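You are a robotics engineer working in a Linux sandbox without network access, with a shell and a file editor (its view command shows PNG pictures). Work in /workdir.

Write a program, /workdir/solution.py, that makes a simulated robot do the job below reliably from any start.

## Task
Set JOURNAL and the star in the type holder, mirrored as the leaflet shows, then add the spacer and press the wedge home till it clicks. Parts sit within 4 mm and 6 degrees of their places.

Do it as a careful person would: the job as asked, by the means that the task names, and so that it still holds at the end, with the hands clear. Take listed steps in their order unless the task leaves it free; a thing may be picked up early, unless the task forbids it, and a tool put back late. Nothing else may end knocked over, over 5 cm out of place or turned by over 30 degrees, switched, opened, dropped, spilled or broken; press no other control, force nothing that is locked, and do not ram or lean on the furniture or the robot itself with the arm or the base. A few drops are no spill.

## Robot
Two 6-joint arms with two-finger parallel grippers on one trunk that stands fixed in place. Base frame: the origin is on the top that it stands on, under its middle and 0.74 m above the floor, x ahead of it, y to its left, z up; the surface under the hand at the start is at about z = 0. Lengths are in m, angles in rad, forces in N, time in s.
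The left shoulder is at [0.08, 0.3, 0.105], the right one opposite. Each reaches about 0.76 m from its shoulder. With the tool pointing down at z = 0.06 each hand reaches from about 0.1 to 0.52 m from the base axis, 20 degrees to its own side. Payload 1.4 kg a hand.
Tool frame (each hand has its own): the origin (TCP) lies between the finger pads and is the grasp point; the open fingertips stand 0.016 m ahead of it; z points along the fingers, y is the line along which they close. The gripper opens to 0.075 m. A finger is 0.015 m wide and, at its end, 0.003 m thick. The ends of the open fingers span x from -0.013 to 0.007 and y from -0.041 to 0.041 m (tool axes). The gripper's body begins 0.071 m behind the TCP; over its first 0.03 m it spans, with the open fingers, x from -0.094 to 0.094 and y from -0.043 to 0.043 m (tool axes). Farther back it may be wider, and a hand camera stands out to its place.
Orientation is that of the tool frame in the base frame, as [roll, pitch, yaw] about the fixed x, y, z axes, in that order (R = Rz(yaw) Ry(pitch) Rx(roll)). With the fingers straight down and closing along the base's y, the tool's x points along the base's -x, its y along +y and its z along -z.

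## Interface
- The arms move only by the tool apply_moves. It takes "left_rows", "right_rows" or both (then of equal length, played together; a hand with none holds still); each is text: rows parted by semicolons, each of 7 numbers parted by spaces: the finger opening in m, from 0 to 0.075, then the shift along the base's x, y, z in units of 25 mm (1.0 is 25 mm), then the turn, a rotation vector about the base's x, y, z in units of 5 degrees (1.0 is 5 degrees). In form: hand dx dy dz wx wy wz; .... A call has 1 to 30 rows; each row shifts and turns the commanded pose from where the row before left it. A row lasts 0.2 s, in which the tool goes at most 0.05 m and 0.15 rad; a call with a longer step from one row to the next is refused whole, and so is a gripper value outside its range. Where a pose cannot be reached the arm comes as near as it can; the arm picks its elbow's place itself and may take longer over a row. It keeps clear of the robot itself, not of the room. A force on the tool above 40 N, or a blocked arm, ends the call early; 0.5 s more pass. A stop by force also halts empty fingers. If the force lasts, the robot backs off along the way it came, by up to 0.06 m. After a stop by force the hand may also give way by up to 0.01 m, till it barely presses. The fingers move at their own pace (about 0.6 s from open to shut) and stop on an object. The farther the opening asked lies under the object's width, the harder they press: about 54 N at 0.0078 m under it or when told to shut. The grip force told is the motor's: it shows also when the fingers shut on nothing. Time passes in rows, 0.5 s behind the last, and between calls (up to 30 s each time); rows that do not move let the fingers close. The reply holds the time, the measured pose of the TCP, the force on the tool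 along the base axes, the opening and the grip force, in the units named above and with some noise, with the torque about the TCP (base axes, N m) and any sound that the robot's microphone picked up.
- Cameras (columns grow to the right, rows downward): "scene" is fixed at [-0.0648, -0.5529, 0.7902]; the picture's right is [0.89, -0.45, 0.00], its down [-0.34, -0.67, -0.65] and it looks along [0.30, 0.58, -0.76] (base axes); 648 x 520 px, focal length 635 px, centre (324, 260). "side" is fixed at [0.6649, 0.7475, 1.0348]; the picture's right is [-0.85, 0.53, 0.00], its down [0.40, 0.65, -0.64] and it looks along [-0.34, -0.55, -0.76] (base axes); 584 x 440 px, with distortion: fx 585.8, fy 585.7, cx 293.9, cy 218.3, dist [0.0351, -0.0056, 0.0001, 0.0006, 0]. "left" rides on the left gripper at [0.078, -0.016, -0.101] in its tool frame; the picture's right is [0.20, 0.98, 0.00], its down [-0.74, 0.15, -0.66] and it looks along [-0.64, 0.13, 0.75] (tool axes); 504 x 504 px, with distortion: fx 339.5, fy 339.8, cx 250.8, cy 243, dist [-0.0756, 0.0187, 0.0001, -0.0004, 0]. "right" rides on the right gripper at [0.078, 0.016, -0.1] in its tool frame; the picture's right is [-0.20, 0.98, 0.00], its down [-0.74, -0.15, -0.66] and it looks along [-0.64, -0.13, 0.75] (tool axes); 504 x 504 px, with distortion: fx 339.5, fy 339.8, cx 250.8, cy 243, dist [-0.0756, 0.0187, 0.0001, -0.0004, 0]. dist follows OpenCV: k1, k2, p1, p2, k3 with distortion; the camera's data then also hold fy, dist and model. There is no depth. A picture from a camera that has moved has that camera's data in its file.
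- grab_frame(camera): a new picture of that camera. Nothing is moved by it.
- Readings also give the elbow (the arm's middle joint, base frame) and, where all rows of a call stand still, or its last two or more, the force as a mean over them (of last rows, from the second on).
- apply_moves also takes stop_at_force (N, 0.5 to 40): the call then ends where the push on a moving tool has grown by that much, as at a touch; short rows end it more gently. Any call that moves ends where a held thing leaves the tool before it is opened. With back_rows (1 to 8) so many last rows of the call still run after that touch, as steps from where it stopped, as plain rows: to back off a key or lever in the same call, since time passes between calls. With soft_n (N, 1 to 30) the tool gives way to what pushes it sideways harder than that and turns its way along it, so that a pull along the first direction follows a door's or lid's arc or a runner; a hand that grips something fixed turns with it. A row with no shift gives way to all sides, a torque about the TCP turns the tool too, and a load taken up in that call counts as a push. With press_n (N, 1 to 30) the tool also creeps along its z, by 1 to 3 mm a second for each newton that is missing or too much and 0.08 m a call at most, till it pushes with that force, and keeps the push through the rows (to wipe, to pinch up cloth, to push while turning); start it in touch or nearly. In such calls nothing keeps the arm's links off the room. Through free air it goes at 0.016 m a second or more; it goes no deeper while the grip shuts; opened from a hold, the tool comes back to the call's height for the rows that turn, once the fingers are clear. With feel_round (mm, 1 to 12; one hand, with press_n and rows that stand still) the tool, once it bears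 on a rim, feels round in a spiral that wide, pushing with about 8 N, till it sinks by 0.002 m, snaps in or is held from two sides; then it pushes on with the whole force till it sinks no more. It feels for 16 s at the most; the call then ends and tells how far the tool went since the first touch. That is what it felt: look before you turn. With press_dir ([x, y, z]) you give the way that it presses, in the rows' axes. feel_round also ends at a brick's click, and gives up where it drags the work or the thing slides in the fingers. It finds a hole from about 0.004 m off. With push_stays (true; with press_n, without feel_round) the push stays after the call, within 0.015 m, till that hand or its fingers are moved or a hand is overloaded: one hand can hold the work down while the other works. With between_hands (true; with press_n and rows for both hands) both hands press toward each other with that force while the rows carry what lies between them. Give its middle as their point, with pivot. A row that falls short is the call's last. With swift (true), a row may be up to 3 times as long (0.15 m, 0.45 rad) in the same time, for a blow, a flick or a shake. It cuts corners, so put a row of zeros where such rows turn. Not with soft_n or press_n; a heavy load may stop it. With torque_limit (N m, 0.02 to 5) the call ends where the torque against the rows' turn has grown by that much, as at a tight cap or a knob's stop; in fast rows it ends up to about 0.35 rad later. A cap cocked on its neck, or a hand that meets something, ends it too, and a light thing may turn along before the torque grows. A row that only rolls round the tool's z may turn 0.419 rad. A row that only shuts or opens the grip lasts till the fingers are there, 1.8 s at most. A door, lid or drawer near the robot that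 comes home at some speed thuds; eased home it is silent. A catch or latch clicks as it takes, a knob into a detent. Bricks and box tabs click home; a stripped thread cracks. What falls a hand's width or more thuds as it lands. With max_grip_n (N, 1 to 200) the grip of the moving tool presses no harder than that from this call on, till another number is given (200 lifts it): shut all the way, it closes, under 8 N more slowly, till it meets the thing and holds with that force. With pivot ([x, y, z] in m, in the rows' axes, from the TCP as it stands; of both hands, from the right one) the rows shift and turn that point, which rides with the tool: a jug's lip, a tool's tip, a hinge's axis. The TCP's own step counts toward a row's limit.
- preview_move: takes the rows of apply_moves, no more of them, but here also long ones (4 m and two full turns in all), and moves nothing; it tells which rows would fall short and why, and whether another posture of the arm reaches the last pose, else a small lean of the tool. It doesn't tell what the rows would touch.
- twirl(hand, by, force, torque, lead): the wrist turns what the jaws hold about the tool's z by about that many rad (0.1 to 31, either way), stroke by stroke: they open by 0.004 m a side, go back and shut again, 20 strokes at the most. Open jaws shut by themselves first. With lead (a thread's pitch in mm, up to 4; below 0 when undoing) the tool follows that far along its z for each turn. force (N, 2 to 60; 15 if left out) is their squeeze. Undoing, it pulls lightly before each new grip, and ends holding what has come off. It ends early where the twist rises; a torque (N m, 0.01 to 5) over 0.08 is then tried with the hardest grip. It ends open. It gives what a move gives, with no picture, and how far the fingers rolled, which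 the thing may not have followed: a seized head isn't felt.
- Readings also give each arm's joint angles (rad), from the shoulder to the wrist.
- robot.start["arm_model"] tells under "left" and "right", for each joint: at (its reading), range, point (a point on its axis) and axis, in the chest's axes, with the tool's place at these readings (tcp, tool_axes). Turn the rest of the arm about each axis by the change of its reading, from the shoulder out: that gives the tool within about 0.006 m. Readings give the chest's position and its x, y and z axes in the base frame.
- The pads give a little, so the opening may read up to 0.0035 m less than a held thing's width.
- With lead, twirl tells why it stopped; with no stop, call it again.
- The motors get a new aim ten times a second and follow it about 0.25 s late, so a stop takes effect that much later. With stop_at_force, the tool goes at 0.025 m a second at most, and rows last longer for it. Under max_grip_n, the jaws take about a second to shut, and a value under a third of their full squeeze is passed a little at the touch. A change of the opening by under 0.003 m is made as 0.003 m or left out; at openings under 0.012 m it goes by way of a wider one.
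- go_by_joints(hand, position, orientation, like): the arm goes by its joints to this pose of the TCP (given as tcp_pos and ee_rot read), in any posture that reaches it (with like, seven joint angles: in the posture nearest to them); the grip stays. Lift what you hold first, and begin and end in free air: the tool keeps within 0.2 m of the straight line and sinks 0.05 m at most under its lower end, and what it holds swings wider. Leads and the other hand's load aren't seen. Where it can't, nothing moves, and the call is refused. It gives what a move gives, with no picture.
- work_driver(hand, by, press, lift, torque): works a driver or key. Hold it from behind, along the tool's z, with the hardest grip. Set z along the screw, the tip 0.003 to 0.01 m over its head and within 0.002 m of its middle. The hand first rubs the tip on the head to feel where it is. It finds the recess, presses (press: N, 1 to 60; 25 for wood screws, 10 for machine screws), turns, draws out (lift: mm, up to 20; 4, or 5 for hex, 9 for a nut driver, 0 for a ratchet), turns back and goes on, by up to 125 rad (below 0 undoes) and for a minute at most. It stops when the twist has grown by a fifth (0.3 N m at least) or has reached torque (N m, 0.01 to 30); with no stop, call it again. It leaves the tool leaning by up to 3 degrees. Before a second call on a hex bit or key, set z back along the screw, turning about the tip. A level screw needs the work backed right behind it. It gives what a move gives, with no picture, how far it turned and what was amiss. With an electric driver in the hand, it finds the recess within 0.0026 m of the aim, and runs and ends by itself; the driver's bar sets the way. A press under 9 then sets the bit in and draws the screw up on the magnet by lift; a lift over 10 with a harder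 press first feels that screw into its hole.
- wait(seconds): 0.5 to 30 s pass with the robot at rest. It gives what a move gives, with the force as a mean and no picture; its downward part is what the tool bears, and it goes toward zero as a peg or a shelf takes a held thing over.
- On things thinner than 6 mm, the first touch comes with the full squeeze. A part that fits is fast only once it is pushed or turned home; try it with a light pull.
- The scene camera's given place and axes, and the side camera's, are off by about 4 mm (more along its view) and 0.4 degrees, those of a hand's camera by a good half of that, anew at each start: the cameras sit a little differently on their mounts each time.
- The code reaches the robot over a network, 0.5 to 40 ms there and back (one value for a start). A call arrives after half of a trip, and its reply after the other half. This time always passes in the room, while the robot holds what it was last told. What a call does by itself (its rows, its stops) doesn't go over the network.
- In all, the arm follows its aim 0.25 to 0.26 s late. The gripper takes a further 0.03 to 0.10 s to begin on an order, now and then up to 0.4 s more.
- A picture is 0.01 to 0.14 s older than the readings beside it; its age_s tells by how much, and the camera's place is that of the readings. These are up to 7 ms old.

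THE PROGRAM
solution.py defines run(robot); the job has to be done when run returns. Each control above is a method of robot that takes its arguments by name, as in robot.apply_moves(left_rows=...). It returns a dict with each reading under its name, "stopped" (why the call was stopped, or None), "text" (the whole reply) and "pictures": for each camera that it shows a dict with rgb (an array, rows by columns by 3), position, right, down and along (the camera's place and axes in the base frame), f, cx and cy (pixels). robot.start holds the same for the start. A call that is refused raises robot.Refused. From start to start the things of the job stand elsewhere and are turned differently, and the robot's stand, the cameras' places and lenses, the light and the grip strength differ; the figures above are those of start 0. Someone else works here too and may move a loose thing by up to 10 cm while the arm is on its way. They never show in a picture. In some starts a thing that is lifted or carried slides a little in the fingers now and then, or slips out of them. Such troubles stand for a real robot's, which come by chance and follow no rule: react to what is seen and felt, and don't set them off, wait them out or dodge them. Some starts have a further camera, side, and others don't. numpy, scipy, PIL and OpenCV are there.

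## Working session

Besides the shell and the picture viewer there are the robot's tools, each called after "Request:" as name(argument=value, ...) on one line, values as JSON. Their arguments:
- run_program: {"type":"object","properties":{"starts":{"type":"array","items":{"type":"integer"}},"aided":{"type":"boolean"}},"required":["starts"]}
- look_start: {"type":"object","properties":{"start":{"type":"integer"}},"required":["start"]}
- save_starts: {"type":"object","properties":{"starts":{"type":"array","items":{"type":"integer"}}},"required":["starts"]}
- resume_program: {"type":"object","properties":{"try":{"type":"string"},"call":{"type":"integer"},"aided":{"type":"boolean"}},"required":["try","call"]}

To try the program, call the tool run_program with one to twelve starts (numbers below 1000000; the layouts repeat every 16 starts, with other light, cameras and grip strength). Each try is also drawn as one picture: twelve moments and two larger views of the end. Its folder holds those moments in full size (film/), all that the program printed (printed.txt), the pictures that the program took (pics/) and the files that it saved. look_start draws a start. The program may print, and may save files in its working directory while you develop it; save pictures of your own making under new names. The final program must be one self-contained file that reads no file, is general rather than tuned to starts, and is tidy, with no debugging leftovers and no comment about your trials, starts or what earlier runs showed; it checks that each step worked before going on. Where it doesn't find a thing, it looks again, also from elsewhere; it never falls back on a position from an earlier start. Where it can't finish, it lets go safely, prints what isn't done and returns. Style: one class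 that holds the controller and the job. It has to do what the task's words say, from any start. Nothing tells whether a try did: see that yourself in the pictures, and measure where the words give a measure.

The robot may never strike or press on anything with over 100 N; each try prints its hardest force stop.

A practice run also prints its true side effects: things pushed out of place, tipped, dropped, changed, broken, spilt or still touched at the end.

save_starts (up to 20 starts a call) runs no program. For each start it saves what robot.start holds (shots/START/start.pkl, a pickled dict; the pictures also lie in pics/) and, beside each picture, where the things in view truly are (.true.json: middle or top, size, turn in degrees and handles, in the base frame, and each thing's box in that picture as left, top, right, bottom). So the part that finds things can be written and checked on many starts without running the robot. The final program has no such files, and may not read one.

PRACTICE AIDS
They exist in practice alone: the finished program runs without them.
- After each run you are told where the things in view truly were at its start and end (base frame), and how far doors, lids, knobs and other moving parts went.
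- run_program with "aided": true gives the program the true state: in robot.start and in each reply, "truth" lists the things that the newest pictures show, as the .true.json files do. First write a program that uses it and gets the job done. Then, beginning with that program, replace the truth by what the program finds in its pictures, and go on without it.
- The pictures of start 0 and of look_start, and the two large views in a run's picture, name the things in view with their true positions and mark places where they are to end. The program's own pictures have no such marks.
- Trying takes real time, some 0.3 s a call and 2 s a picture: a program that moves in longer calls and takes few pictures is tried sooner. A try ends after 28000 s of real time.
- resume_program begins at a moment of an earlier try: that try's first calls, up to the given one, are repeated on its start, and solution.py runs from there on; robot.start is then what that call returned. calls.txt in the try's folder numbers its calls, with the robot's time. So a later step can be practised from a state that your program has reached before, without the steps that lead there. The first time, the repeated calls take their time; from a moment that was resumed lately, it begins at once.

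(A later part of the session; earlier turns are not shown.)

```bash
cd /workdir && cat src/d_class.py | head -520
```

```text
# --------------------------------------------------------------------------------------------- job

class Typesetter:
    """Controls both arms and does the job. A step that goes wrong raises RuntimeError and is tried anew."""

    def __init__(self, robot):
        self.robot, self.reply = robot, robot.start
        self.random = np.random.default_rng(0)
        self.models = {name: part_model(name) for name in SIZES}
        self.models |= {"holder": holder_model(), "leaflet": leaflet_model()}
        self.arms = {hand: arm_geometry(robot.start, hand) for hand in HANDS}
        self.cameras = [camera for camera in robot.start["pictures"] if camera not in HANDS]
        self.things, self.hints, self.viewpoints = {}, [], []
        self.holder_lost, self.clicked, self.seated, self.unchecked = True, False, set(), []
        self.last_seen, self.ghosts, self.taken = {}, collections.defaultdict(list), []
        self.mat, self.table_edges, self.walls = np.zeros(GROUND.shape[:2], np.uint8), None, None
        sizes = [ARM_ERRORS.shape[1]] * len(HANDS) + [6] * len(self.models)
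        ends = np.cumsum(sizes)
        self.slots = {name: np.arange(end - size, end) for name, size, end in zip([*HANDS, *self.models], sizes, ends)}
        self.state, self.covariance = np.zeros(ends[-1]), np.zeros((ends[-1], ends[-1]))
        for hand, arm in self.arms.items():
            tool, slot = read_tool(robot.start, hand), self.slots[hand]
            self.state[slot], self.covariance[slot, slot] = ARM_ERRORS[0], ARM_ERRORS[1] ** 2
            arm.mount = inverse(tool) @ camera_of(robot.start["pictures"][hand])
            arm.joints, arm.slack, arm.opening, arm.parked = solve(arm, tool), np.zeros(6), WIDE_OPEN, None
            arm.barred, arm.failed = [], []
            self.restart(hand)

    # ---- what is known

    def locate(self, name, state=None):
        """The pose of the table, of a hand's tool or of a thing, for the filter's state or several others."""
        state = self.state if state is None else state
        if name == "table":
            return np.eye(4)
        if name in HANDS:
            return true_tool(self.arms[name], self.arms[name].joints, state[..., self.slots[name]])
        thing = self.things[name]
        return self.locate(thing.parent, state) @ nudged(thing.anchor, state[..., self.slots[name]])

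    def relative(self, name, parent):
        return inverse(self.locate(parent)) @ self.locate(name)

    def camera(self, hand, state):
        return self.locate(hand, state) @ self.arms[hand].mount @ twist(state[..., self.slots[hand][MOUNT]])

    def on(self, *parents):
        return [name for name in SIZES if name in self.things and self.things[name].parent in parents]

    def missing(self, colour):
        return [name for name in SIZES if COLOURS[name] == colour and name not in self.things]

    def solids(self, names):
        return [(self.locate(name), faces) for name in names for faces in self.models[name].solids]

    def put(self, name, parent, anchor, deviations):
        """Starts anew on a thing that rests at this pose in its parent's frame."""
        slot = self.slots[name]
        self.things[name] = SimpleNamespace(parent=parent, anchor=anchor)
        self.state[slot] = self.covariance[slot] = self.covariance[:, slot] = 0
        self.loosen(name, deviations)

    def loosen(self, name, deviations):
        self.covariance[self.slots[name], self.slots[name]] += deviations ** 2

    def put_on_table(self, name, place, doubt):
        place = squared(place, 2)
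        place[2, 3] = np.abs(place[2, :3]) @ self.models[name].half
        self.put(name, "table", place, spread(doubt, doubt, 0.1, 0.2, 0.2, doubt))

    def expect(self, hand, name):
        """The pose of a thing in the hand's camera, and how it changes with the filter's state."""
        states = self.state + 1e-6 * np.eye(len(self.state) + 1, len(self.state), -1)
        poses = inverse(self.camera(hand, states)) @ self.locate(name, states)
        return poses[0], untwist(inverse(poses[0]) @ poses[1:]).T / 1e-6

    def fuse(self, view, name, fit, limit=np.inf):
        """Takes in a fitted pose; the odder it is, the less it counts, and beyond the limit not at all."""
        floor = ((0.15 * MM, 0.012, 0.8 * DEG) if name in SIZES else
                 (2 * MM, 0.015, 1.5 * DEG) if name == "leaflet" else (0.15 * MM, 0.003, 0.15 * DEG))
        noise, before = fit.covariance + sight_spread(fit.pose, *floor, 0, UP), self.state
        for _ in range(2):
            expected, jacobian = self.expect(view.hand, name)
            surprise = untwist(inverse(expected) @ fit.measured) + jacobian @ (self.state - before)
            own = jacobian @ self.covariance @ jacobian.T
            oddness = surprise @ np.linalg.solve(own + noise, surprise)
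            if oddness > limit:
                self.state = before
                return oddness
            total = own + noise * max(1, oddness / 15)
            gain = np.linalg.solve(total, jacobian @ self.covariance).T
            self.state = before + gain @ surprise
        self.covariance -= gain @ total @ gain.T
        self.covariance = (self.covariance + self.covariance.T) / 2
        return oddness

    def note_tool(self, hand, tool):
        """Takes in a new reading of the tool's pose; what was learnt of the posture fades with the way gone."""
        arm, drift = self.arms[hand], self.slots[hand][DRIFT]
        joints = solve(arm, tool)
        if np.isnan(joints).any():
            joints = np.delete(self.reply[f"{hand}_joint angles"], 2)
        kept = np.exp(-length(joints - arm.joints) / 0.6)
        arm.slack, arm.joints = np.clip(arm.slack + (joints - arm.joints) / (0.12 * DEG), -1, 1), joints
        self.state[drift] *= kept
        self.covariance[drift] *= kept
        self.covariance[:, drift] *= kept
        self.covariance[drift, drift] += (1 - kept ** 2) * ARM_ERRORS[1, DRIFT] ** 2

    # ---- room to move

    def reach(self, hand, tools, margin=0.04):
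        """The joints that bring the true tool to these poses; NaN where they come too near a limit."""
        arm, errors = self.arms[hand], self.state[self.slots[hand]]
        true = solve(arm, inverse(on_base(arm, errors)) @ tools)
        joints = true - give(arm, true - errors[OFFSET], errors)
        return np.where(leeway(arm, joints)[..., None] > margin, joints, np.nan)

    def balls(self, hand, joints, opening, load=()):
        """Balls for the arm's links and then for the hand and its load, at each of these joint poses."""
        arm, errors = self.arms[hand], self.state[self.slots[hand]]
        own = np.array([*hand_balls(opening, np.sign(arm.mount[1, 3])), *[(*point, 0, 0) for point in load]])
        middles = carry(true_tool(arm, joints, errors), own[:, :3])
        sizes = np.broadcast_to(own[:, 3:], middles.shape[:-1] + (2,))
        return link_balls(arm, joints + give(arm, joints, errors)), np.concatenate([middles, sizes], -1)

    def robot_balls(self, hand, resting):
        """Balls for the foot, both bases and each arm but the one named, parked or as it stands."""
        balls = [FOOT] + [[(*arm.base[:2], z, 0.047) for z in (0.03, 0.07, 0.11)] for arm in self.arms.values()]
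        for other, arm in self.arms.items():
            if other != hand:
                balls += [some[:, :4] for some in self.balls(other, arm.parked if resting else arm.joints, WIDE_OPEN)]
        return np.concatenate(balls)

    def leaflet_boxes(self):
        if "leaflet" not in self.things:
            return []
        place, half = self.locate("leaflet"), np.array([LEAFLET_SIZE[0], 0.01, LEAFLET_SIZE[1]]) / 2
        return [(place @ pose(turn(0, -LEAFLET_LEAN)) @ shift(0, half[1], half[2]), half),
                (place @ shift(0, 0.14, 0.08), np.array([half[0], 0.06, 0.08]))]

    def holder_boxes(self):
        if "holder" not in self.things:
            return []
        return [(self.locate("holder") @ shift(*middle), half) for middle, half in np.array(HOLDER_BLOCKS) * MM]

    def plate_boxes(self):
        return [(shift(*arm.base), np.array([0.036, 0.1, 0.02])) for arm in self.arms.values()]

    def low_boxes(self, without=None):
        """The poses and half sizes of what stands on the table."""
        parts = [(self.locate(name), self.models[name].half) for name in self.on("table", "holder") if name != without]
        return self.plate_boxes() + parts + self.holder_boxes()

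    def on_table(self, points, margin=-0.03):
        return (points[..., :2] @ self.table_edges[:, :2].T + self.table_edges[:, 2]).max(-1) < -margin

    def to_walls(self, balls):
        """The room that balls have left to where a wall may stand, a little beyond the table."""
        return 40 * MM - ((balls[..., :2] @ self.walls[:, :2].T + self.walls[:, 2]).max(-1) + balls[..., 3]).max(-1)

    def clearance(self, hand, joints, opening, without=None, load=(), floor=0.0, resting=True):
        """The room left at each of these joint poses: to what lies on the table, and to all that is large."""
        links, own = self.balls(hand, joints, opening, load)
        gaps = (own[..., 2] - own[..., 3]).min(1) - floor
        for frame, half in self.low_boxes(without):
            near = box_distance(own[:, ::-4, :3], frame, half).min(1) < 0.07
            gaps[near] = np.minimum(gaps[near], (box_distance(own[near, :, :3], frame, half) - own[0, :, 3]).min(1))
        moving, fixed = np.concatenate([links[:, 4:], own], 1), self.robot_balls(hand, resting)
        fixed = fixed[fixed[:, 3] > 0]
        to_fixed = (cdist(moving[..., :3].reshape(-1, 3), fixed[:, :3]) - fixed[:, 3]).min(1).reshape(len(joints), -1)
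        to_upper_arm = (length(own[:, :, None, :3] - links[:, None, :5, :3]) - links[:, None, :5, 3]).min(2)
        wide = [to_fixed - moving[..., 3:].sum(-1) + 6 * MM, to_upper_arm - own[..., 3:].sum(-1) + 6 * MM,
                length(moving[..., :2]) - POLE[0, 3] - moving[..., 3] - 2 * MM, self.to_walls(moving)[:, None]]
        wide += [box_distance(moving[..., :3], *box) - moving[..., 3] - 5 * MM
                 for box in self.leaflet_boxes() + self.plate_boxes()]
        return np.array([gaps, np.hstack(wide).min(1)])

    # ---- motion

    def restart(self, hand):
        arm = self.arms[hand]
        arm.aim, arm.command, arm.lead, arm.bias = arm.joints, forward(arm, arm.joints), np.zeros(6), np.zeros(6)

    def send(self, hand, path, opening=None):
        """Plays one row for each joint pose and leads each joint by its friction."""
        arm = self.arms[hand]
        arm.opening = arm.opening if opening is None else opening
        for first in range(0, len(path), 30):
            rows, aim, lead, command = [], arm.aim, arm.lead, arm.command
            for joints in path[first:first + 30]:
                aim, lead, before = joints, np.clip(lead + 2 * (joints - aim), -FRICTION, FRICTION), command
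                command = forward(arm, aim + lead + arm.bias)
                rows.append(row_text(arm.opening, command, before))
            self.reply = self.robot.apply_moves(**{f"{hand}_rows": ";".join(rows)})
            arm.aim, arm.lead, arm.command = aim, lead, command
            self.note_tool(hand, read_tool(self.reply, hand))
            stopped = self.reply["stopped"]
            if re.search("snap|click", str(self.reply.get("heard"))) and "spacer" in self.seated:
                self.clicked = True
            if stopped or "out of reach" in self.reply["text"]:
                stopped = stopped or "a pose was out of reach"
                self.restart(hand)
            self.check_hold(hand)
            if stopped:
                arm.failed.append(path[-1])
                raise RuntimeError(f"the {hand} arm stopped: {stopped}")

    def check_hold(self, hand):
        for name in self.on(hand):
            if self.reply[f"{hand}_grip_width"] < self.arms[hand].opening + 2 * MM:
                self.lose(name)
                raise RuntimeError("it slipped out")

    def lose(self, name):
        """Forgets where the part is. A spot at which this happens twice is likely to hold a mere look-alike."""
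        spot = self.locate(name)[:3, 3]
        if length(spot - self.last_seen.get(name, np.inf)) < 12 * MM:
            self.ghosts[name].append(spot)
        self.last_seen[name], self.hints = spot, []
        del self.things[name]
        self.seated.discard(name)
        near = self.beside_holder(spot) < 0.1
        self.unchecked = [other for other in self.on("holder") if near or other in self.unchecked]

    def rest(self, hand):
        """Accepts where the arm has come to rest in free air, so that the next move starts from there."""
        arm = self.arms[hand]
        offset = arm.aim + arm.lead + arm.bias - arm.joints
        arm.lead = np.clip(offset - arm.bias, -FRICTION, FRICTION)
        arm.aim, arm.bias = arm.joints, offset - arm.lead

    def glide(self, hand, joints, stride=0.012):
        """A short move with no regard to what is in the way."""
        arm = self.arms[hand]
        if np.isnan(joints).any():
            raise RuntimeError(f"the {hand} arm can't reach the pose")
        self.send(hand, timed(arm, joint_path(arm, arm.aim, joints), stride))
        if self.reply[f"{hand}_force"][2] > 13:
            arm.failed.append(joints)
            raise RuntimeError(f"the {hand} hand came down on something")
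        self.rest(hand)

    def settle(self, hand, tool, tolerance, tries=3):
        """Glides to a pose in free air and trims it till the fingertips are within the tolerance."""
        for _ in range(tries):
            self.glide(hand, self.reach(hand, tool, 0.0))
            if self.miss(hand, tool) < tolerance:
                break

    def miss(self, hand, tool):
        error = difference(tool @ shift(*FINGERTIP), self.locate(hand) @ shift(*FINGERTIP))
        return length(error * [1, 1, 0.5, 0.025, 0.025, 0.025])

    def travel(self, hand, goal, opening=None, onward=()):
        """Parks the other arm and goes to the joint pose."""
        for other, arm in self.arms.items():
            if other != hand and np.abs(arm.aim - arm.parked).max() > 0.1:
                self.follow(other, arm.parked, WIDE_OPEN)
        self.follow(hand, goal, opening, onward)

    def follow(self, hand, goal, opening, onward=()):
        path = timed(self.arms[hand], self.route(hand, goal, opening, onward), 0.028 if self.on(hand) else 0.04)
        self.send(hand, path, None if self.on(hand) else opening)
        self.rest(hand)

    def raised(self, hand, tools, height):
        """Poses this high above the given ones; at either end of the arm's reach they slant towards its middle."""
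        radial = (tools[..., :3, 3] - self.arms[hand].base) * [1, 1, 0]
        radius, height = length(radial)[..., None], np.asarray(height)[..., None]
        slant = (np.clip((0.15 - radius) / 0.04, 0, 1.3) * np.clip(height - 20 * MM, 0, 30 * MM)
                 - np.clip((radius - 0.55) / 0.2, 0, 0.4) * height)
        return pose(position=height * UP + slant * radial / radius) @ tools

    def above(self, hand, tool, height):
        """The joints for a pose this high above the given one, or somewhat less where a limit is in the way."""
        joints = self.reach(hand, self.raised(hand, tool, np.linspace(1, 0.5, 6) * height), 0.0)
        return joints[np.isnan(joints[:, 0]).argmin()]

    def around(self, hand, tool, play):
        """The joints for poses this far to each side of the given one, where they are within the limits."""
        tools = pose(position=np.array([(1, 0, 0), (0, 1, 0), (-1, 0, 0), (0, -1, 0)]) * play) @ tool
        return [joints for joints in self.reach(hand, tools, 0.02) if not np.isnan(joints).any()]

    def hover(self, hand, tool, opening=None):
        """Travels to above the pose, if the arm can come down from there with some play."""
        self.travel(hand, self.above(hand, tool, HOVER), opening, self.around(hand, tool, 3 * MM))

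    def route(self, hand, goal, opening, onward):
        """The shortest free way found to the joint pose, from which the arm can also go on through further ones."""
        arm, start = self.arms[hand], self.arms[hand].aim
        if np.isnan(goal).any():
            raise RuntimeError(f"the {hand} arm can't reach the pose")
        load = [point for name in self.on(hand)
                for point in carry(self.relative(name, hand), corners(self.models[name].half))]
        width = self.reply[f"{hand}_grip_width"] if load else max(arm.opening, opening or 0)

        def room(path):
            gaps = self.clearance(hand, path, width, load=load, floor=30 * MM, resting=False)
            return np.r_[gaps, [leeway(arm, path)]]

        def free(*ends):
            path = joint_path(arm, *ends)
            return not repeats(refused, path[1:-1]).any() and np.all(room(path) >= least)

        onward_by, inward_by = self.random.uniform((-0.3, 0), 1.3, (200, 1, 2)).clip(0, 1).transpose(2, 0, 1)
        stops = start + onward_by * (goal - start)
        stops += inward_by * np.r_[0, 1, 1, 1, 1, 0] * (self.folded(hand, 0, 0.15) - stops)
        stops += self.random.uniform(0, 1, (200, 1)) ** 2 * self.random.normal(0, [0.2] * 5 + [0.8], (200, 6))
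        stops = stops[np.argsort(length(stops - start) + length(goal - stops))]
        at_ends, refused = room(np.array([start, goal])).min(1, keepdims=True) - [[2 * MM], [2 * MM], [0.01]], []
        for wanted in [(12 * MM, 25 * MM, 0.02)] * 2 + [(8 * MM, 8 * MM, 0.02)] * 3:
            least = np.minimum(np.c_[list(wanted)], at_ends)
            way = find_way(start, goal, (stop for stop in stops if np.all(room(stop[None]) >= least)), free)
            if way is not None:
                path = joint_path(arm, *way)
                samples = path[np.linspace(1, len(path) - 1, min(len(path) - 1, 26)).astype(int)]
                _, short = self.preview(hand, [*samples, *onward], width)
                if not short:
                    return path
                if short[0] >= len(samples) or len(samples) in short:
                    break
                refused.append(samples[short[0] - 1])
        arm.failed.append(goal)
        raise RuntimeError(f"the {hand} arm finds no free way")

    def preview(self, hand, path, opening):
        """What the robot itself says against rows along the path, and the numbers of those that fall short."""
        tools = [self.arms[hand].command, *forward(self.arms[hand], np.array(path))]
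        rows = ";".join(row_text(opening, tool, before) for before, tool in zip(tools, tools[1:]))
        text = self.robot.preview_move(**{f"{hand}_rows": rows})["text"]
        short = re.search(r"fall short: row ([\d, ]+)", text)
        return text, [int(number) for number in short.group(1).split(",")] if short else []

    def meets_body(self, hand, tool):
        """Whether the robot's own body is in the way around this pose or above it; if so, bars the pose."""
        low, high = self.reach(hand, self.raised(hand, tool, [0, HOVER]), 0.0)
        if np.isnan([low, high]).any():
            return True
        for joints in [*self.around(hand, tool, 6 * MM), high]:
            text, short = self.preview(hand, np.linspace(self.arms[hand].aim, joints, 6)[1:], WIDE_OPEN)
            if 5 in short and "robot's body" in text and "no clear posture" in text:
                self.arms[hand].barred.append(low)
                return True
        return False

    def folded(self, hand, swing, radius=0.2):
        """Joints that draw the hand in above the table, swung outward by this angle."""
        arm = self.arms[hand]
        heading = swing * np.sign(arm.base[1])
        return solve(arm, pose(pointing(heading, 15 * DEG), arm.base + turn(2, heading) @ [radius, 0, 0.16]))

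    def rise(self, hand, height=HOVER):
        arm, tool = self.arms[hand], self.locate(hand)
        stops = [self.above(hand, tool, share * height) for share in (0.4, 1)]
        if np.isnan(stops).any():
            raise RuntimeError(f"the {hand} arm can't rise")
        self.send(hand, timed(arm, joint_path(arm, arm.aim, *stops), 0.012))
        self.rest(hand)

    def lower(self, hand, tool):
        self.glide(hand, self.reach(hand, tool, 0.0), 0.004)

    def set_fingers(self, hand, opening):
        self.send(hand, [self.arms[hand].aim] * 2, opening)

    # ---- seeing

    def snap(self, camera):
        """A new picture with its camera's true pose, its colours and masks that leave the robot out."""
        picture = self.robot.grab_frame(camera=camera)["pictures"][camera]
        view = SimpleNamespace(picture=picture, image=np.float32(picture["rgb"]), camera=camera_of(picture),
                               hand=camera, solids=[])
        gripper, view.depth = np.zeros(view.image.shape[:2], np.uint8), np.full(view.image.shape[:2], 9, "f4")
        if camera in HANDS:
            view.camera = self.camera(camera, self.state)
            tool = inverse(view.camera) @ self.locate(camera)
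            for hull in hand_hulls(self.reply[f"{camera}_grip_width"]):
                view.solids.append((tool, faces_of(hull)))
                cv2.fillConvexPoly(gripper, cv2.convexHull(np.int32(project(picture, carry(tool, hull)))), 1)
        balls = np.r_[POLE, self.robot_balls(camera, resting=False)]
        middles = carry(inverse(view.camera), balls[:, :3])
        for middle, radius in sorted(zip(middles, balls[:, 3]), key=lambda ball: -ball[0][2]):
            if middle[2] > 0.06 and length(middle[:2]) < 1.4 * middle[2]:
                size = (radius + (0 if camera in HANDS else 0.008)) * picture["f"] / middle[2]
                cv2.circle(view.depth, np.int32(project(picture, middle)), int(size), middle[2], cv2.FILLED)
        view.depth[:4] = view.depth[-4:] = view.depth[:, :4] = view.depth[:, -4:] = 0
        free = (view.depth > 8) & (cv2.dilate(gripper, np.ones((9, 9), np.uint8)) == 0)
        view.free, view.colours = np.float32(free), colour_classes(picture["rgb"], free)
        self.map_table(view)
        return view

    def map_table(self, view):
        """Adds what is seen of the table to its outline. A wall may stand at each edge but the robot's own."""
        near = length(GROUND - view.camera[:3, 3]) < (1.4 if view.hand in HANDS else 2.2) * view.camera[2, 3]
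        pixels = project(view.picture, carry(inverse(view.camera), GROUND))
        self.mat |= near & (sample(cv2.erode(view.colours["mat"], np.ones((5, 5), np.uint8)), pixels) > 0.9)
        outlines = cv2.findContours(cv2.morphologyEx(self.mat, cv2.MORPH_OPEN, np.ones((3, 3), np.uint8)),
                                    cv2.RETR_EXTERNAL, cv2.CHAIN_APPROX_SIMPLE)[0]
        points = [GROUND[line[:, 0, 1], line[:, 0, 0], :2] for line in outlines if cv2.contourArea(line) > 100]
        points += [corners(0.06, arm.base)[:, :2] for arm in self.arms.values()] + [corners(0.06)[:, :2]]
        self.table_edges = ConvexHull(np.concatenate(points)).equations
        own_side = self.table_edges[self.table_edges[:, 2].argmax(), :2]
        self.walls = self.table_edges[self.table_edges[:, :2] @ own_side < 0.6]

    def fit(self, view, name, guess, covariance, tries=6):
        """Fits a thing's edges near the guess, with all else that is known as what may hide them."""
        model, solids = self.models[name], list(view.solids)
        for other in self.things:
            frame = inverse(self.camera(view.hand, self.state)) @ self.locate(other)
            if other != name and length(frame[:3, 3] - guess[:3, 3]) < 0.2:
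                solids += [(frame, faces) for faces in self.models[other].solids]
        solids += [(None, faces) for faces in model.solids]
        if name == "holder":
            model = with_handle(model, inverse(guess)[:3, 3])
        elif name == "leaflet":
            outline = cv2.GaussianBlur(np.dstack([2 - view.colours["mat"]] * 3), (0, 0), 1)
            view = SimpleNamespace(**vars(view) | {"image": outline})
        elif inverse(guess)[2, 3] < model.half[2]:
            model = SimpleNamespace(**vars(model) | {"bright": np.zeros_like(model.bright)})
        return fit_edges(view, model, guess, covariance, solids, tries)

    def track(self, view, name, moved=np.zeros(6), strictness=0.0):
        """Refines a known thing that may have moved so much; False if it isn't there, None if it is out of sight."""
        slot, covariance = self.slots[name], self.covariance.copy()
        covariance[slot, slot] += moved ** 2
        guess, jacobian = self.expect(view.hand, name)
        doubt = 2 * jacobian @ covariance @ jacobian.T + np.diag(spread(0.3, 0.3, 0.3, 0.3, 0.3, 0.3) ** 2)
        fit = self.fit(view, name, guess, doubt)
        if fit is None or fit.share < (0.35 if name in SIZES else 0.12):
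            return None
        if fit.score < LEAST_MATCH[name] + strictness:
            return False
        self.covariance = covariance
        self.fuse(view, name, fit)
        view.camera = self.camera(view.hand, self.state)
        return True

    def keep_track(self, view, name, moved):
        """Tracks a thing that seldom moves: a faint match in its old place beats a barely better one elsewhere."""
        trials = ((0, 0), (1, 0.1), (0, -0.1), (1, 0))
        return any(self.track(view, name, share * moved, strictness) is not False for share, strictness in trials)

    def calibrate_camera(self, hand):
        """Finds from the fingers' outlines how the camera sits on the hand."""
        for opening in (0.046, WIDE_OPEN):
            self.set_fingers(hand, opening)
            view = self.snap(hand)
            guess, jacobian = self.expect(hand, hand)
            doubt = 2 * jacobian @ self.covariance @ jacobian.T + np.diag(spread(0.3, 0.3, 0.3, 0.1, 0.1, 0.1) ** 2)
            fit = fit_edges(view, finger_model(self.reply[f"{hand}_grip_width"]), guess, doubt, tries=16)
            if fit is not None and fit.score > 0.5:
                self.fuse(view, hand, fit)

    def look_at(self, point, distance, hands=HANDS, side=np.zeros(3)):
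        """Takes a picture of the point from a nearby pose, if it can from a new one and from this side."""
        heading, lean, stretch = (grid.ravel() for grid in np.meshgrid(
            np.arange(0, 360, 15) * DEG, np.arange(-45, 41, 12) * DEG, [1, 1.2, 1.5, 1.9]))
        used = np.array([eye for aim, eye in self.viewpoints if length(aim - point) < 0.04]).reshape(-1, 3)
        choices = []
        for hand in hands:
            arm, rotations = self.arms[hand], pointing(heading, lean)
            eyes = point - rotations @ (arm.mount[:3, :3] @ [0, -0.29, 0.96]) * (distance * stretch)[:, None]
            joints = self.reach(hand, pose(rotations, eyes - rotations @ arm.mount[:3, 3]), 0.08)
            usable = np.flatnonzero(~np.isnan(joints[:, 0]))
            if len(usable):
                usable = usable[self.clearance(hand, joints[usable], WIDE_OPEN, floor=30 * MM).min(0) > 25 * MM]
            costs = 0.5 * length(joints - arm.aim) + 3 * lean ** 2 + 5 * (stretch - 1)
            costs += 4 * np.exp(-(cdist(eyes, used) / 0.14) ** 2).sum(1)
            costs -= 7 * (eyes - point) @ side / (distance * stretch)
            choices += [(costs[i], hand, joints[i], eyes[i]) for i in usable]
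        for _, hand, joints, eye in sorted(choices, key=lambda choice: choice[0])[:12:3]:
            self.viewpoints.append((point, eye))
            with contextlib.suppress(RuntimeError):
                self.travel(hand, joints, WIDE_OPEN)
                return self.snap(hand)
        return None

    def outward(self, hand):
        """How far the folded arm can swing outward and keep off the walls."""
        swings = np.arange(70, -30, -10) * DEG
        room = self.to_walls(np.concatenate(self.balls(hand, np.array([self.folded(hand, swing) for swing in swings]),
                                                       WIDE_OPEN), 1))
        return swings[np.minimum(room, 30 * MM).argmax()]

    def overviews(self):
        """Pictures of the fixed cameras with the arms drawn in and swung two ways."""
        views = []
        for inward in (60 * DEG, 0):
            for hand, arm in self.arms.items():
                swing = self.outward(hand)
                arm.parked = self.folded(hand, swing)
                with contextlib.suppress(RuntimeError):
                    self.follow(hand, self.folded(hand, max(swing - inward, -35 * DEG)), WIDE_OPEN)
            views += [self.snap(camera) for camera in self.cameras]
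        return views

    def strays(self, view):
        """Blobs on the table that no known thing explains."""
        found = []
        for colour in LARGEST_BLOB:
            boxes = self.leaflet_boxes() + self.holder_boxes()[-1:]
            if colour == "grey":
                boxes += self.plate_boxes() + [(self.locate("leaflet") @ shift(y=0.09), np.array([0.225, 0.1, 0.03]))]
            alike = [name for name in self.things if COLOURS.get(name, "grey") == colour]
            solids = self.solids(alike) + [(frame, faces_of(corners(half))) for frame, half in boxes]
            found += find_blobs(view, colour, render(view, solids, (5 if view.hand in HANDS else 9) * MM)[1] > 0)
        return [blob for blob in found if self.on_table(blob.spot)]

    def identify(self, view, spot):
        """Tells which loose letter stands upright at the spot, and takes it into the filter."""
        names = [name for name in GLYPHS if name not in self.on("holder", *HANDS)]
        matches, fits = read_face(view, spot, names), []
        for likeness, name, place in matches[:10]:
            if likeness > max(0.78, matches[0][0] - 0.07):
                guess = inverse(view.camera) @ place
                fit = self.fit(view, name, guess, sight_spread(guess, MM, 0.03, 2 * DEG, 3 * DEG, view.camera[2, :3]))
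                if fit is not None and fit.score > 0.55:
```

```bash
cd /workdir && sed -n 520,820p src/d_class.py
```

```text
                if fit is not None and fit.score > 0.55:
                    fits.append((fit.score + 0.5 * likeness, name, place, fit))
        if not fits:
            return None
        _, name, place, fit = max(fits, key=lambda entry: entry[0])
        if name in self.on("table"):
            # If it hasn't moved, this tells how the arms' readings differ.
            known, twins = self.things[name], twins_of(name)
            known.anchor = known.anchor @ twins[length(difference(place, known.anchor @ twins)[:, 3:]).argmin()]
            self.fuse(view, name, fit, 16)
            place = self.camera(view.hand, self.state) @ fit.pose
        self.put_on_table(name, place, 15)
        self.fuse(view, name, fit)
        view.camera = self.camera(view.hand, self.state)
        return name

    def take_in(self, view):
        """Refines the leaflet if it is near, identifies the upright letters among the strays and notes the others."""
        if box_distance(view.camera[:3, 3], *self.leaflet_boxes()[0]) < 0.25:
            self.track(view, "leaflet", spread(1, 1, 0, 0, 0, 0.3))
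        for blob in self.strays(view):
            upright = blob.colour == "brass" and blob.clear and self.beside_holder(blob.spot) > 10 * MM
            if not (upright and self.identify(view, blob.spot)):
                self.hints.append(blob)

    def beside_holder(self, point):
        return min(box_distance(point * [1, 1, 0], *box) for box in self.holder_boxes())

    def explanations(self, views, name, spot):
        """Ways in which the part may lie near the spot, each with its merit, name, pose and its edges' match."""
        half, found = self.models[name].half, []
        raised = name in self.last_seen and self.beside_holder(spot) < 0.03
        search = (0.04, [0, FLOOR, RAIL_TOP, FLOOR + 0.023]) if raised else (0.02, [0, 0.008])
        hand, home = max(HANDS, key=[view.hand for view in views].count), self.locate("holder") @ place_of(name)
        blocks = likely_poses([view for view in views if view.hand == hand], name, spot, *search, self.random)
        blocks += [(np.inf, home)] * int(raised and length(home[:2, 3] - spot[:2]) < 0.04)
        for (score, block), bonus in zip(blocks, (0.05, 0, 0.05)):
            core = carry(block, corners(half - 3.5 * MM))
            if (score < (25 if name == "spacer" and self.beside_holder(block[:3, 3]) < 0 else 120)
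                    or min(box_distance(core, *box).min() for box in self.low_boxes()) < 0
                    or any(length(block[:3, 3] - ghost) < 12 * MM for ghost in self.ghosts[name])):
                continue
            turns = [resting for resting in restings() if np.abs(np.abs(resting) @ half - half).max() < 2.6 * MM]
            as_seen = [block if raised else seen_at(view, name, block) for view in views]
            for turned in pose(turns[:1] if name == "spacer" else turns):
                fits = []
                for view, place in zip(views, as_seen @ turned):
                    guess = inverse(view.camera) @ place
                    fit = self.fit(view, name, guess, sight_spread(guess, 2 * MM, 0.02, 5 * DEG, 0, UP))
                    if fit is not None and fit.share > 0.35:
                        vote = face_vote(view, name, view.camera @ fit.pose) * fit.share
                        fits.append((fit.score, fit.outline if name in GLYPHS else fit.score, vote))
                if len(fits) > 1:
                    match, shape, vote = np.mean(fits, 0)
                    found.append((shape + bonus + vote * len(fits) / 2, name, place, match))
        return found

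    def examine(self, colour, spot):
        """Looks at a spot from several sides to tell which missing part of this colour lies there, and how."""
        views, self.viewpoints, spot, side, doubts = [], [], np.r_[spot[:2], 0.016], np.zeros(3), 0
        for count in range(1, 6):
            view, before = self.look_at(spot, 0.2, side=side), self.missing(colour)
            if view is None:
                return
            if self.beside_holder(spot) < 0.15:
                doubts += self.track(view, "holder", spread(1.5, 1.5, 0, 0, 0, 1)) is False
                if doubts > 1:
                    self.look_at_line(view)
            self.take_in(view)
            near = [blob.spot for blob in self.strays(view)
                    if blob.colour == colour and length(blob.spot - spot) < 0.06]
            names, views = self.missing(colour), views + [view]
            if not names or not (near or names == before and (views[1:] or self.beside_holder(spot) < 0.03)):
                return
            spot = min(near, key=lambda other: length(other - spot), default=spot)
            alike = [name for name in self.things if COLOURS.get(name, "grey") == colour]
            view.clues = clues(view, colour, self.solids(alike), self.solids(self.on("table", "holder", *HANDS)),
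                               self.solids(["holder"]))
            if count > (2 if names[1:] else 1):
                found = [entry for name in names for entry in self.explanations(views, name, spot)]
                if not found or self.decide(found, view, 0.04 * (5 - count)):
                    return
                side = max(found, key=lambda entry: entry[0] - (entry[2][2, 2] < -0.5))[2][:3, 2]

    def decide(self, explanations, view, lead):
        """Takes the best explanation into the filter if it has this lead over all that differ from it."""
        merit, name, place, match = max(explanations, key=lambda entry: entry[0])
        rivals = [other[0] for other in explanations if other[1] != name
                  or length(difference(other[2], place @ twins_of(name))[:, 3:]).min() > 30 * DEG]
        least = LEAST_MATCH[name] if self.beside_holder(place[:3, 3]) < 0.01 else 0.56
        if match < least or merit - max(rivals, default=0) < lead:
            return False
        level, lowest = np.abs(place[2, :3]).max() > np.cos(2 * DEG), carry(place, self.models[name].hull)[:, 2].min()
        if level and lowest < 2 * MM:
            self.put_on_table(name, place, 5)
        else:
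            parent = "holder" if self.beside_holder(place[:3, 3]) < 0 else "table"
            self.put(name, parent, inverse(self.locate(parent)) @ place, spread(2, 2, 2, 6, 6, 6))
            self.unchecked += [name] * (parent == "holder")
        self.track(view, name)
        return True

    def spot_holder(self, views):
        """The likeliest pose of the holder in these pictures, the leaflet's drawings of it aside."""
        for view in views:
            beside = render(view, self.solids(["leaflet"]), 10 * MM)[1] == 0
            view.colours |= {colour: view.colours[colour] * beside for colour in ("grey", "brown")}
        return coarse_search(views, HOLDER_MARKS, functools.partial(self.on_table, margin=0.05))

    def fit_holder(self, view):
        """Fits the holder wherever the view shows it; its many parallel edges call for many guesses."""
        guess, best = inverse(view.camera) @ self.spot_holder([view]), SimpleNamespace(score=0)
        doubt = sight_spread(guess, 3 * MM, 0.08, 3 * DEG, 2 * DEG, view.camera[2, :3])
        for step in self.random.multivariate_normal(np.zeros(6), doubt / 4, 25):
            fit = self.fit(view, "holder", guess @ twist(step), doubt, tries=24)
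            if fit is not None and fit.score > best.score:
                best, guess = fit, fit.pose
        return best if best.score > 0.52 else None

    def measure_holder(self, views):
        """Looks with both hands at where these pictures show the holder, which also ties the arms together."""
        self.put("holder", "table", self.spot_holder(views), spread(8, 8, 0.05, 0.02, 0.02, 2))
        for hand in sorted(HANDS * 2, key=lambda hand: -length(self.arms[hand].base - self.locate("holder")[:3, 3])):
            view = self.look_at(carry(self.locate("holder"), [0, 0.02, FLOOR]), 0.25, [hand])
            fit = view and self.fit_holder(view)
            if fit and self.fuse(view, "holder", fit, 100) <= 100:
                self.holder_lost = False
            elif fit and self.holder_lost:
                self.put("holder", "table", self.spot_holder([view]), spread(20, 20, 0.05, 0.02, 0.02, 4))

    def find_holder(self, views=None):
        """Finds the holder in the fixed cameras' pictures or else all over the table, and measures it."""
        self.measure_holder(views or self.overviews())
        views = self.scan(np.array([0.3, 0, 0]))
        while self.holder_lost:
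            view = next(views, None)
            if view is None:
                raise RuntimeError("it isn't to be seen")
            if self.fit_holder(view):
                self.measure_holder([view])

    def survey(self):
        for hand, arm in self.arms.items():
            swing = arm.joints[0] * arm.sign * np.sign(arm.base[1])
            self.send(hand, timed(arm, joint_path(arm, arm.aim, self.folded(hand, swing)), 0.04))
            self.rest(hand)
            self.calibrate_camera(hand)
        for camera in self.cameras:
            self.snap(camera)
        views = self.overviews()
        leaflet = coarse_search(views, LEAFLET_MARKS, self.on_table, 0.01)
        self.put("leaflet", "table", leaflet, spread(12, 12, 0.05, 0.02, 0.02, 1.5))
        self.find_holder(views)
        self.hints = [blob for view in views for blob in self.strays(view)]

    def follow_hints(self, colour):
        """Examines the noted spots of a colour, first those seen often and nearby, till no such part is missing."""
        looked = []
        while self.missing(colour):
            done = looked + [self.locate(name)[:3, 3] for name in self.on("table") if COLOURS[name] == colour]
            spots = [hint.spot[:2] for hint in self.hints if hint.colour == colour
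                     and all(length(hint.spot[:2] - other[:2]) > 0.018 for other in done)]
            if not spots:
                return
            sightings = (cdist(spots, spots) < 0.025).sum(1).clip(0, 3)
            ways = length(spots - (looked[-1] if looked else spots[0]))
            looked.append(spots[np.argmin(ways - 0.3 * sightings)])
            self.examine(colour, looked[-1])

    def scan(self, first):
        """Pictures of the whole table from the hands, beginning near a spot."""
        spots, bases = GROUND[::20, ::20].reshape(-1, 3), [arm.base for arm in self.arms.values()]
        spots = spots[self.on_table(spots, -0.05) & (cdist(spots, bases).min(1) < 0.7)]
        for spot in sorted(spots, key=lambda spot: length(spot - first)):
            view = self.look_at(spot, 0.26)
            if view is not None:
                yield view

    def search(self, colour):
        """Looks for missing parts at the noted spots, with the fixed cameras, on the holder and all over the table."""
        first = self.last_seen.get(self.missing(colour)[0])
        if first is not None:
            self.examine(colour, first)
        self.follow_hints(colour)
        if self.missing(colour):
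            self.hints = [blob for view in self.overviews() for blob in self.strays(view)]
            self.follow_hints(colour)
        for along in (-0.07, 0, 0.07):
            if set(self.missing(colour)) & set(self.last_seen):
                self.examine(colour, carry(self.locate("holder"), [along, 0, 0]))
        views = self.scan(self.locate("holder")[:3, 3] if first is None else first)
        while self.missing(colour):
            view, self.hints = next(views, None), []
            if view is None:
                self.ghosts.clear()
                raise RuntimeError(f"{', '.join(self.missing(colour))} can't be seen")
            self.take_in(view)
            self.follow_hints(colour)

    # ---- planning

    def holding_costs(self, name, hand, tools, opening, exact=True):
        """What speaks against holding the part with the tool at these poses and coming down to them."""
        arm, costs = self.arms[hand], np.full(len(tools), np.inf, "f4")
        outline, chosen = hand_balls(opening, np.sign(arm.mount[1, 3])), np.flatnonzero(tools[:, 2, 2] < -0.5)
        room = (tools[chosen, 2, :3] @ outline[:, :3].T - outline[:, 3]).min(1) + tools[chosen, 2, 3]
        chosen, room = chosen[room > 0.5 * MM], room[room > 0.5 * MM]
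        joints = self.reach(hand, self.raised(hand, tools[chosen], [[0], [HOVER]] if exact else [[0]]))
        margin, berth = leeway(arm, joints).min(0) * ~repeats(arm.barred, joints).any(0), np.ones(len(chosen))
        if exact and np.any(margin > 0):
            low, high = (self.clearance(hand, level[margin > 0], opening, name) for level in joints)
            room[margin > 0], berth[margin > 0] = np.minimum(low, high - [[8 * MM], [0]])
        lean = np.arccos(-tools[chosen, 2, 2].clip(-1, 1))
        awkward = (lean / (30 * DEG)) ** 2 + 8 * (0.22 - margin).clip(0) + 4 * repeats(arm.failed, joints).max(0)
        tight = (6 - room / MM).clip(0) ** 2 / 10 + 2 * (2 - room / MM).clip(0) + (35 - berth / MM).clip(0) ** 2 / 250
        costs[chosen] = np.where((margin > 0) & (room > 0.5 * MM) & (berth > 2 * MM), awkward + tight, np.inf)
        return costs

    def stages(self, name, rotations):
        """Poses on free parts of the table at which the part may be put down to be taken anew."""
        spots = GROUND[::3, ::3].reshape(-1, 3) + 0.015 * UP
        spots = spots[self.on_table(spots, 0.08) & (spots[:, 0] > 0.11)]
        room = np.min([box_distance(spots, *box) for box in self.low_boxes(name)]
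                      + [box_distance(spots, *box) - 0.06 for box in self.leaflet_boxes()]
                      + [length(spots - spot) - 0.02 for spot in self.taken], 0)
        reach = np.array([np.abs(length(spots - arm.base) - 0.33) for arm in self.arms.values()])
        ways = length(spots - self.locate(name)[:3, 3]) + length(spots - self.locate("holder")[:3, 3])
        chosen = []
        for awkward in (reach.max(0), *reach):
            costs = 8 * awkward + ways + 30 * (0.08 - room).clip(0) + np.where(room > 0.04, 0, np.inf)
            for _ in range(3):
                chosen.append(spots[costs.argmin()])
                costs = costs + 10 * (length(spots - chosen[-1]) < 0.07)
        return np.array([pose(turn(2, heading) @ rotation, (*spot[:2], np.abs(rotation[2]) @ self.models[name].half))
                         for rotation in rotations for spot in np.unique(chosen, axis=0)
                         for heading in np.arange(0, 360, 30) * DEG])

    def plan(self, name, aside=False):
        """The hand, the grasp and the target of the part's next move, which is to its place or to a stage."""
        model, place, holding = self.models[name], self.locate(name), self.things[name].parent
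        tools, weakness = grasps_of(model)

        def costs_at(places, exact=True, opening=2 * model.half.max() + 16 * MM):
            return np.array([[self.holding_costs(name, hand, poses, opening, exact) for hand in HANDS]
                             for poses in (where @ tools for where in places)])

        if holding in HANDS:
            tools, weakness = np.r_[tools, [self.relative(holding, name)]], np.r_[weakness, 9]
            here = np.full((len(HANDS), len(tools)), np.inf)
            here[HANDS.index(holding), -1] = 0
        else:
            here = costs_at([place])[0] + weakness
        goals = place_of(name) @ twins_of(name)
        grazing = 8 * (-(goals[:, None, None] @ tools)[..., 2, 0] - 0.4).clip(0)
        across = np.where(np.abs(tools[:, 1, 1]) > 0.99, grazing, np.inf)
        there = costs_at(self.locate("holder") @ shift(z=MM) @ goals, opening=25 * MM) + across

        def best(onward, targets):
            """The cheapest first move that the robot's body allows, with its cost and its target's number."""
            while True:
                total = here + onward
                target, hand, grasp = np.unravel_index(total.argmin(), total.shape)
                similar = length(difference(tools, tools[grasp]) * [10, 10, 10, 1, 1, 1]) < 0.1
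                possible = np.isfinite(total.min())
                if possible and holding not in HANDS and self.meets_body(HANDS[hand], place @ tools[grasp]):
                    here[hand, similar] = np.inf
                elif possible and self.meets_body(HANDS[hand], targets[target] @ tools[grasp]):
                    onward[target, hand, similar] = np.inf
                else:
                    return total.min(), target, HANDS[hand], tools[grasp]

        direct_cost, goal, *grip = best(there + (np.inf if aside else 0), self.locate("holder") @ goals)
        direct = (*grip, "holder", goals[goal]) if np.isfinite(direct_cost) else None
        if direct_cost < 6:
            return direct
        level = squared(place, 2)[:3, :3]
        on_the_way = [level] * int(level[2, 2] < 0.9) + list(turn(1, [np.pi / 2, -np.pi / 2])) * int(level[2, 2] < -0.9)
        stages = self.stages(name, [np.eye(3), *on_the_way])
        via, checked, there = costs_at(stages, False), set(), there.min(0) + weakness
        while True:
            to_go = (via + there).min((1, 2))
            onward = (via + to_go[:, None, None]).min(0) + weakness + 3
            cost, stage, *grip = best(via + np.minimum(to_go, (via + onward).min((1, 2)))[:, None, None] + 1, stages)
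            if cost >= direct_cost:
                return direct
            if stage in checked:
                return *grip, "table", stages[stage]
            checked.add(stage)
            via[stage] = costs_at([stages[stage]])[0]

    # ---- handling

    def width(self, name, tool):
        """The part's width between fingers whose tool has this pose in the part's frame."""
        return 2 * self.models[name].half @ np.abs(tool[:3, 1])

    def check_room(self, name, hand, tool, opening):
        joints = self.reach(hand, tool, 0.0)
        if np.isnan(joints).any() or self.clearance(hand, joints[None], opening, name).min() < -0.5 * MM:
            raise RuntimeError(f"the {hand} hand has no room")
```

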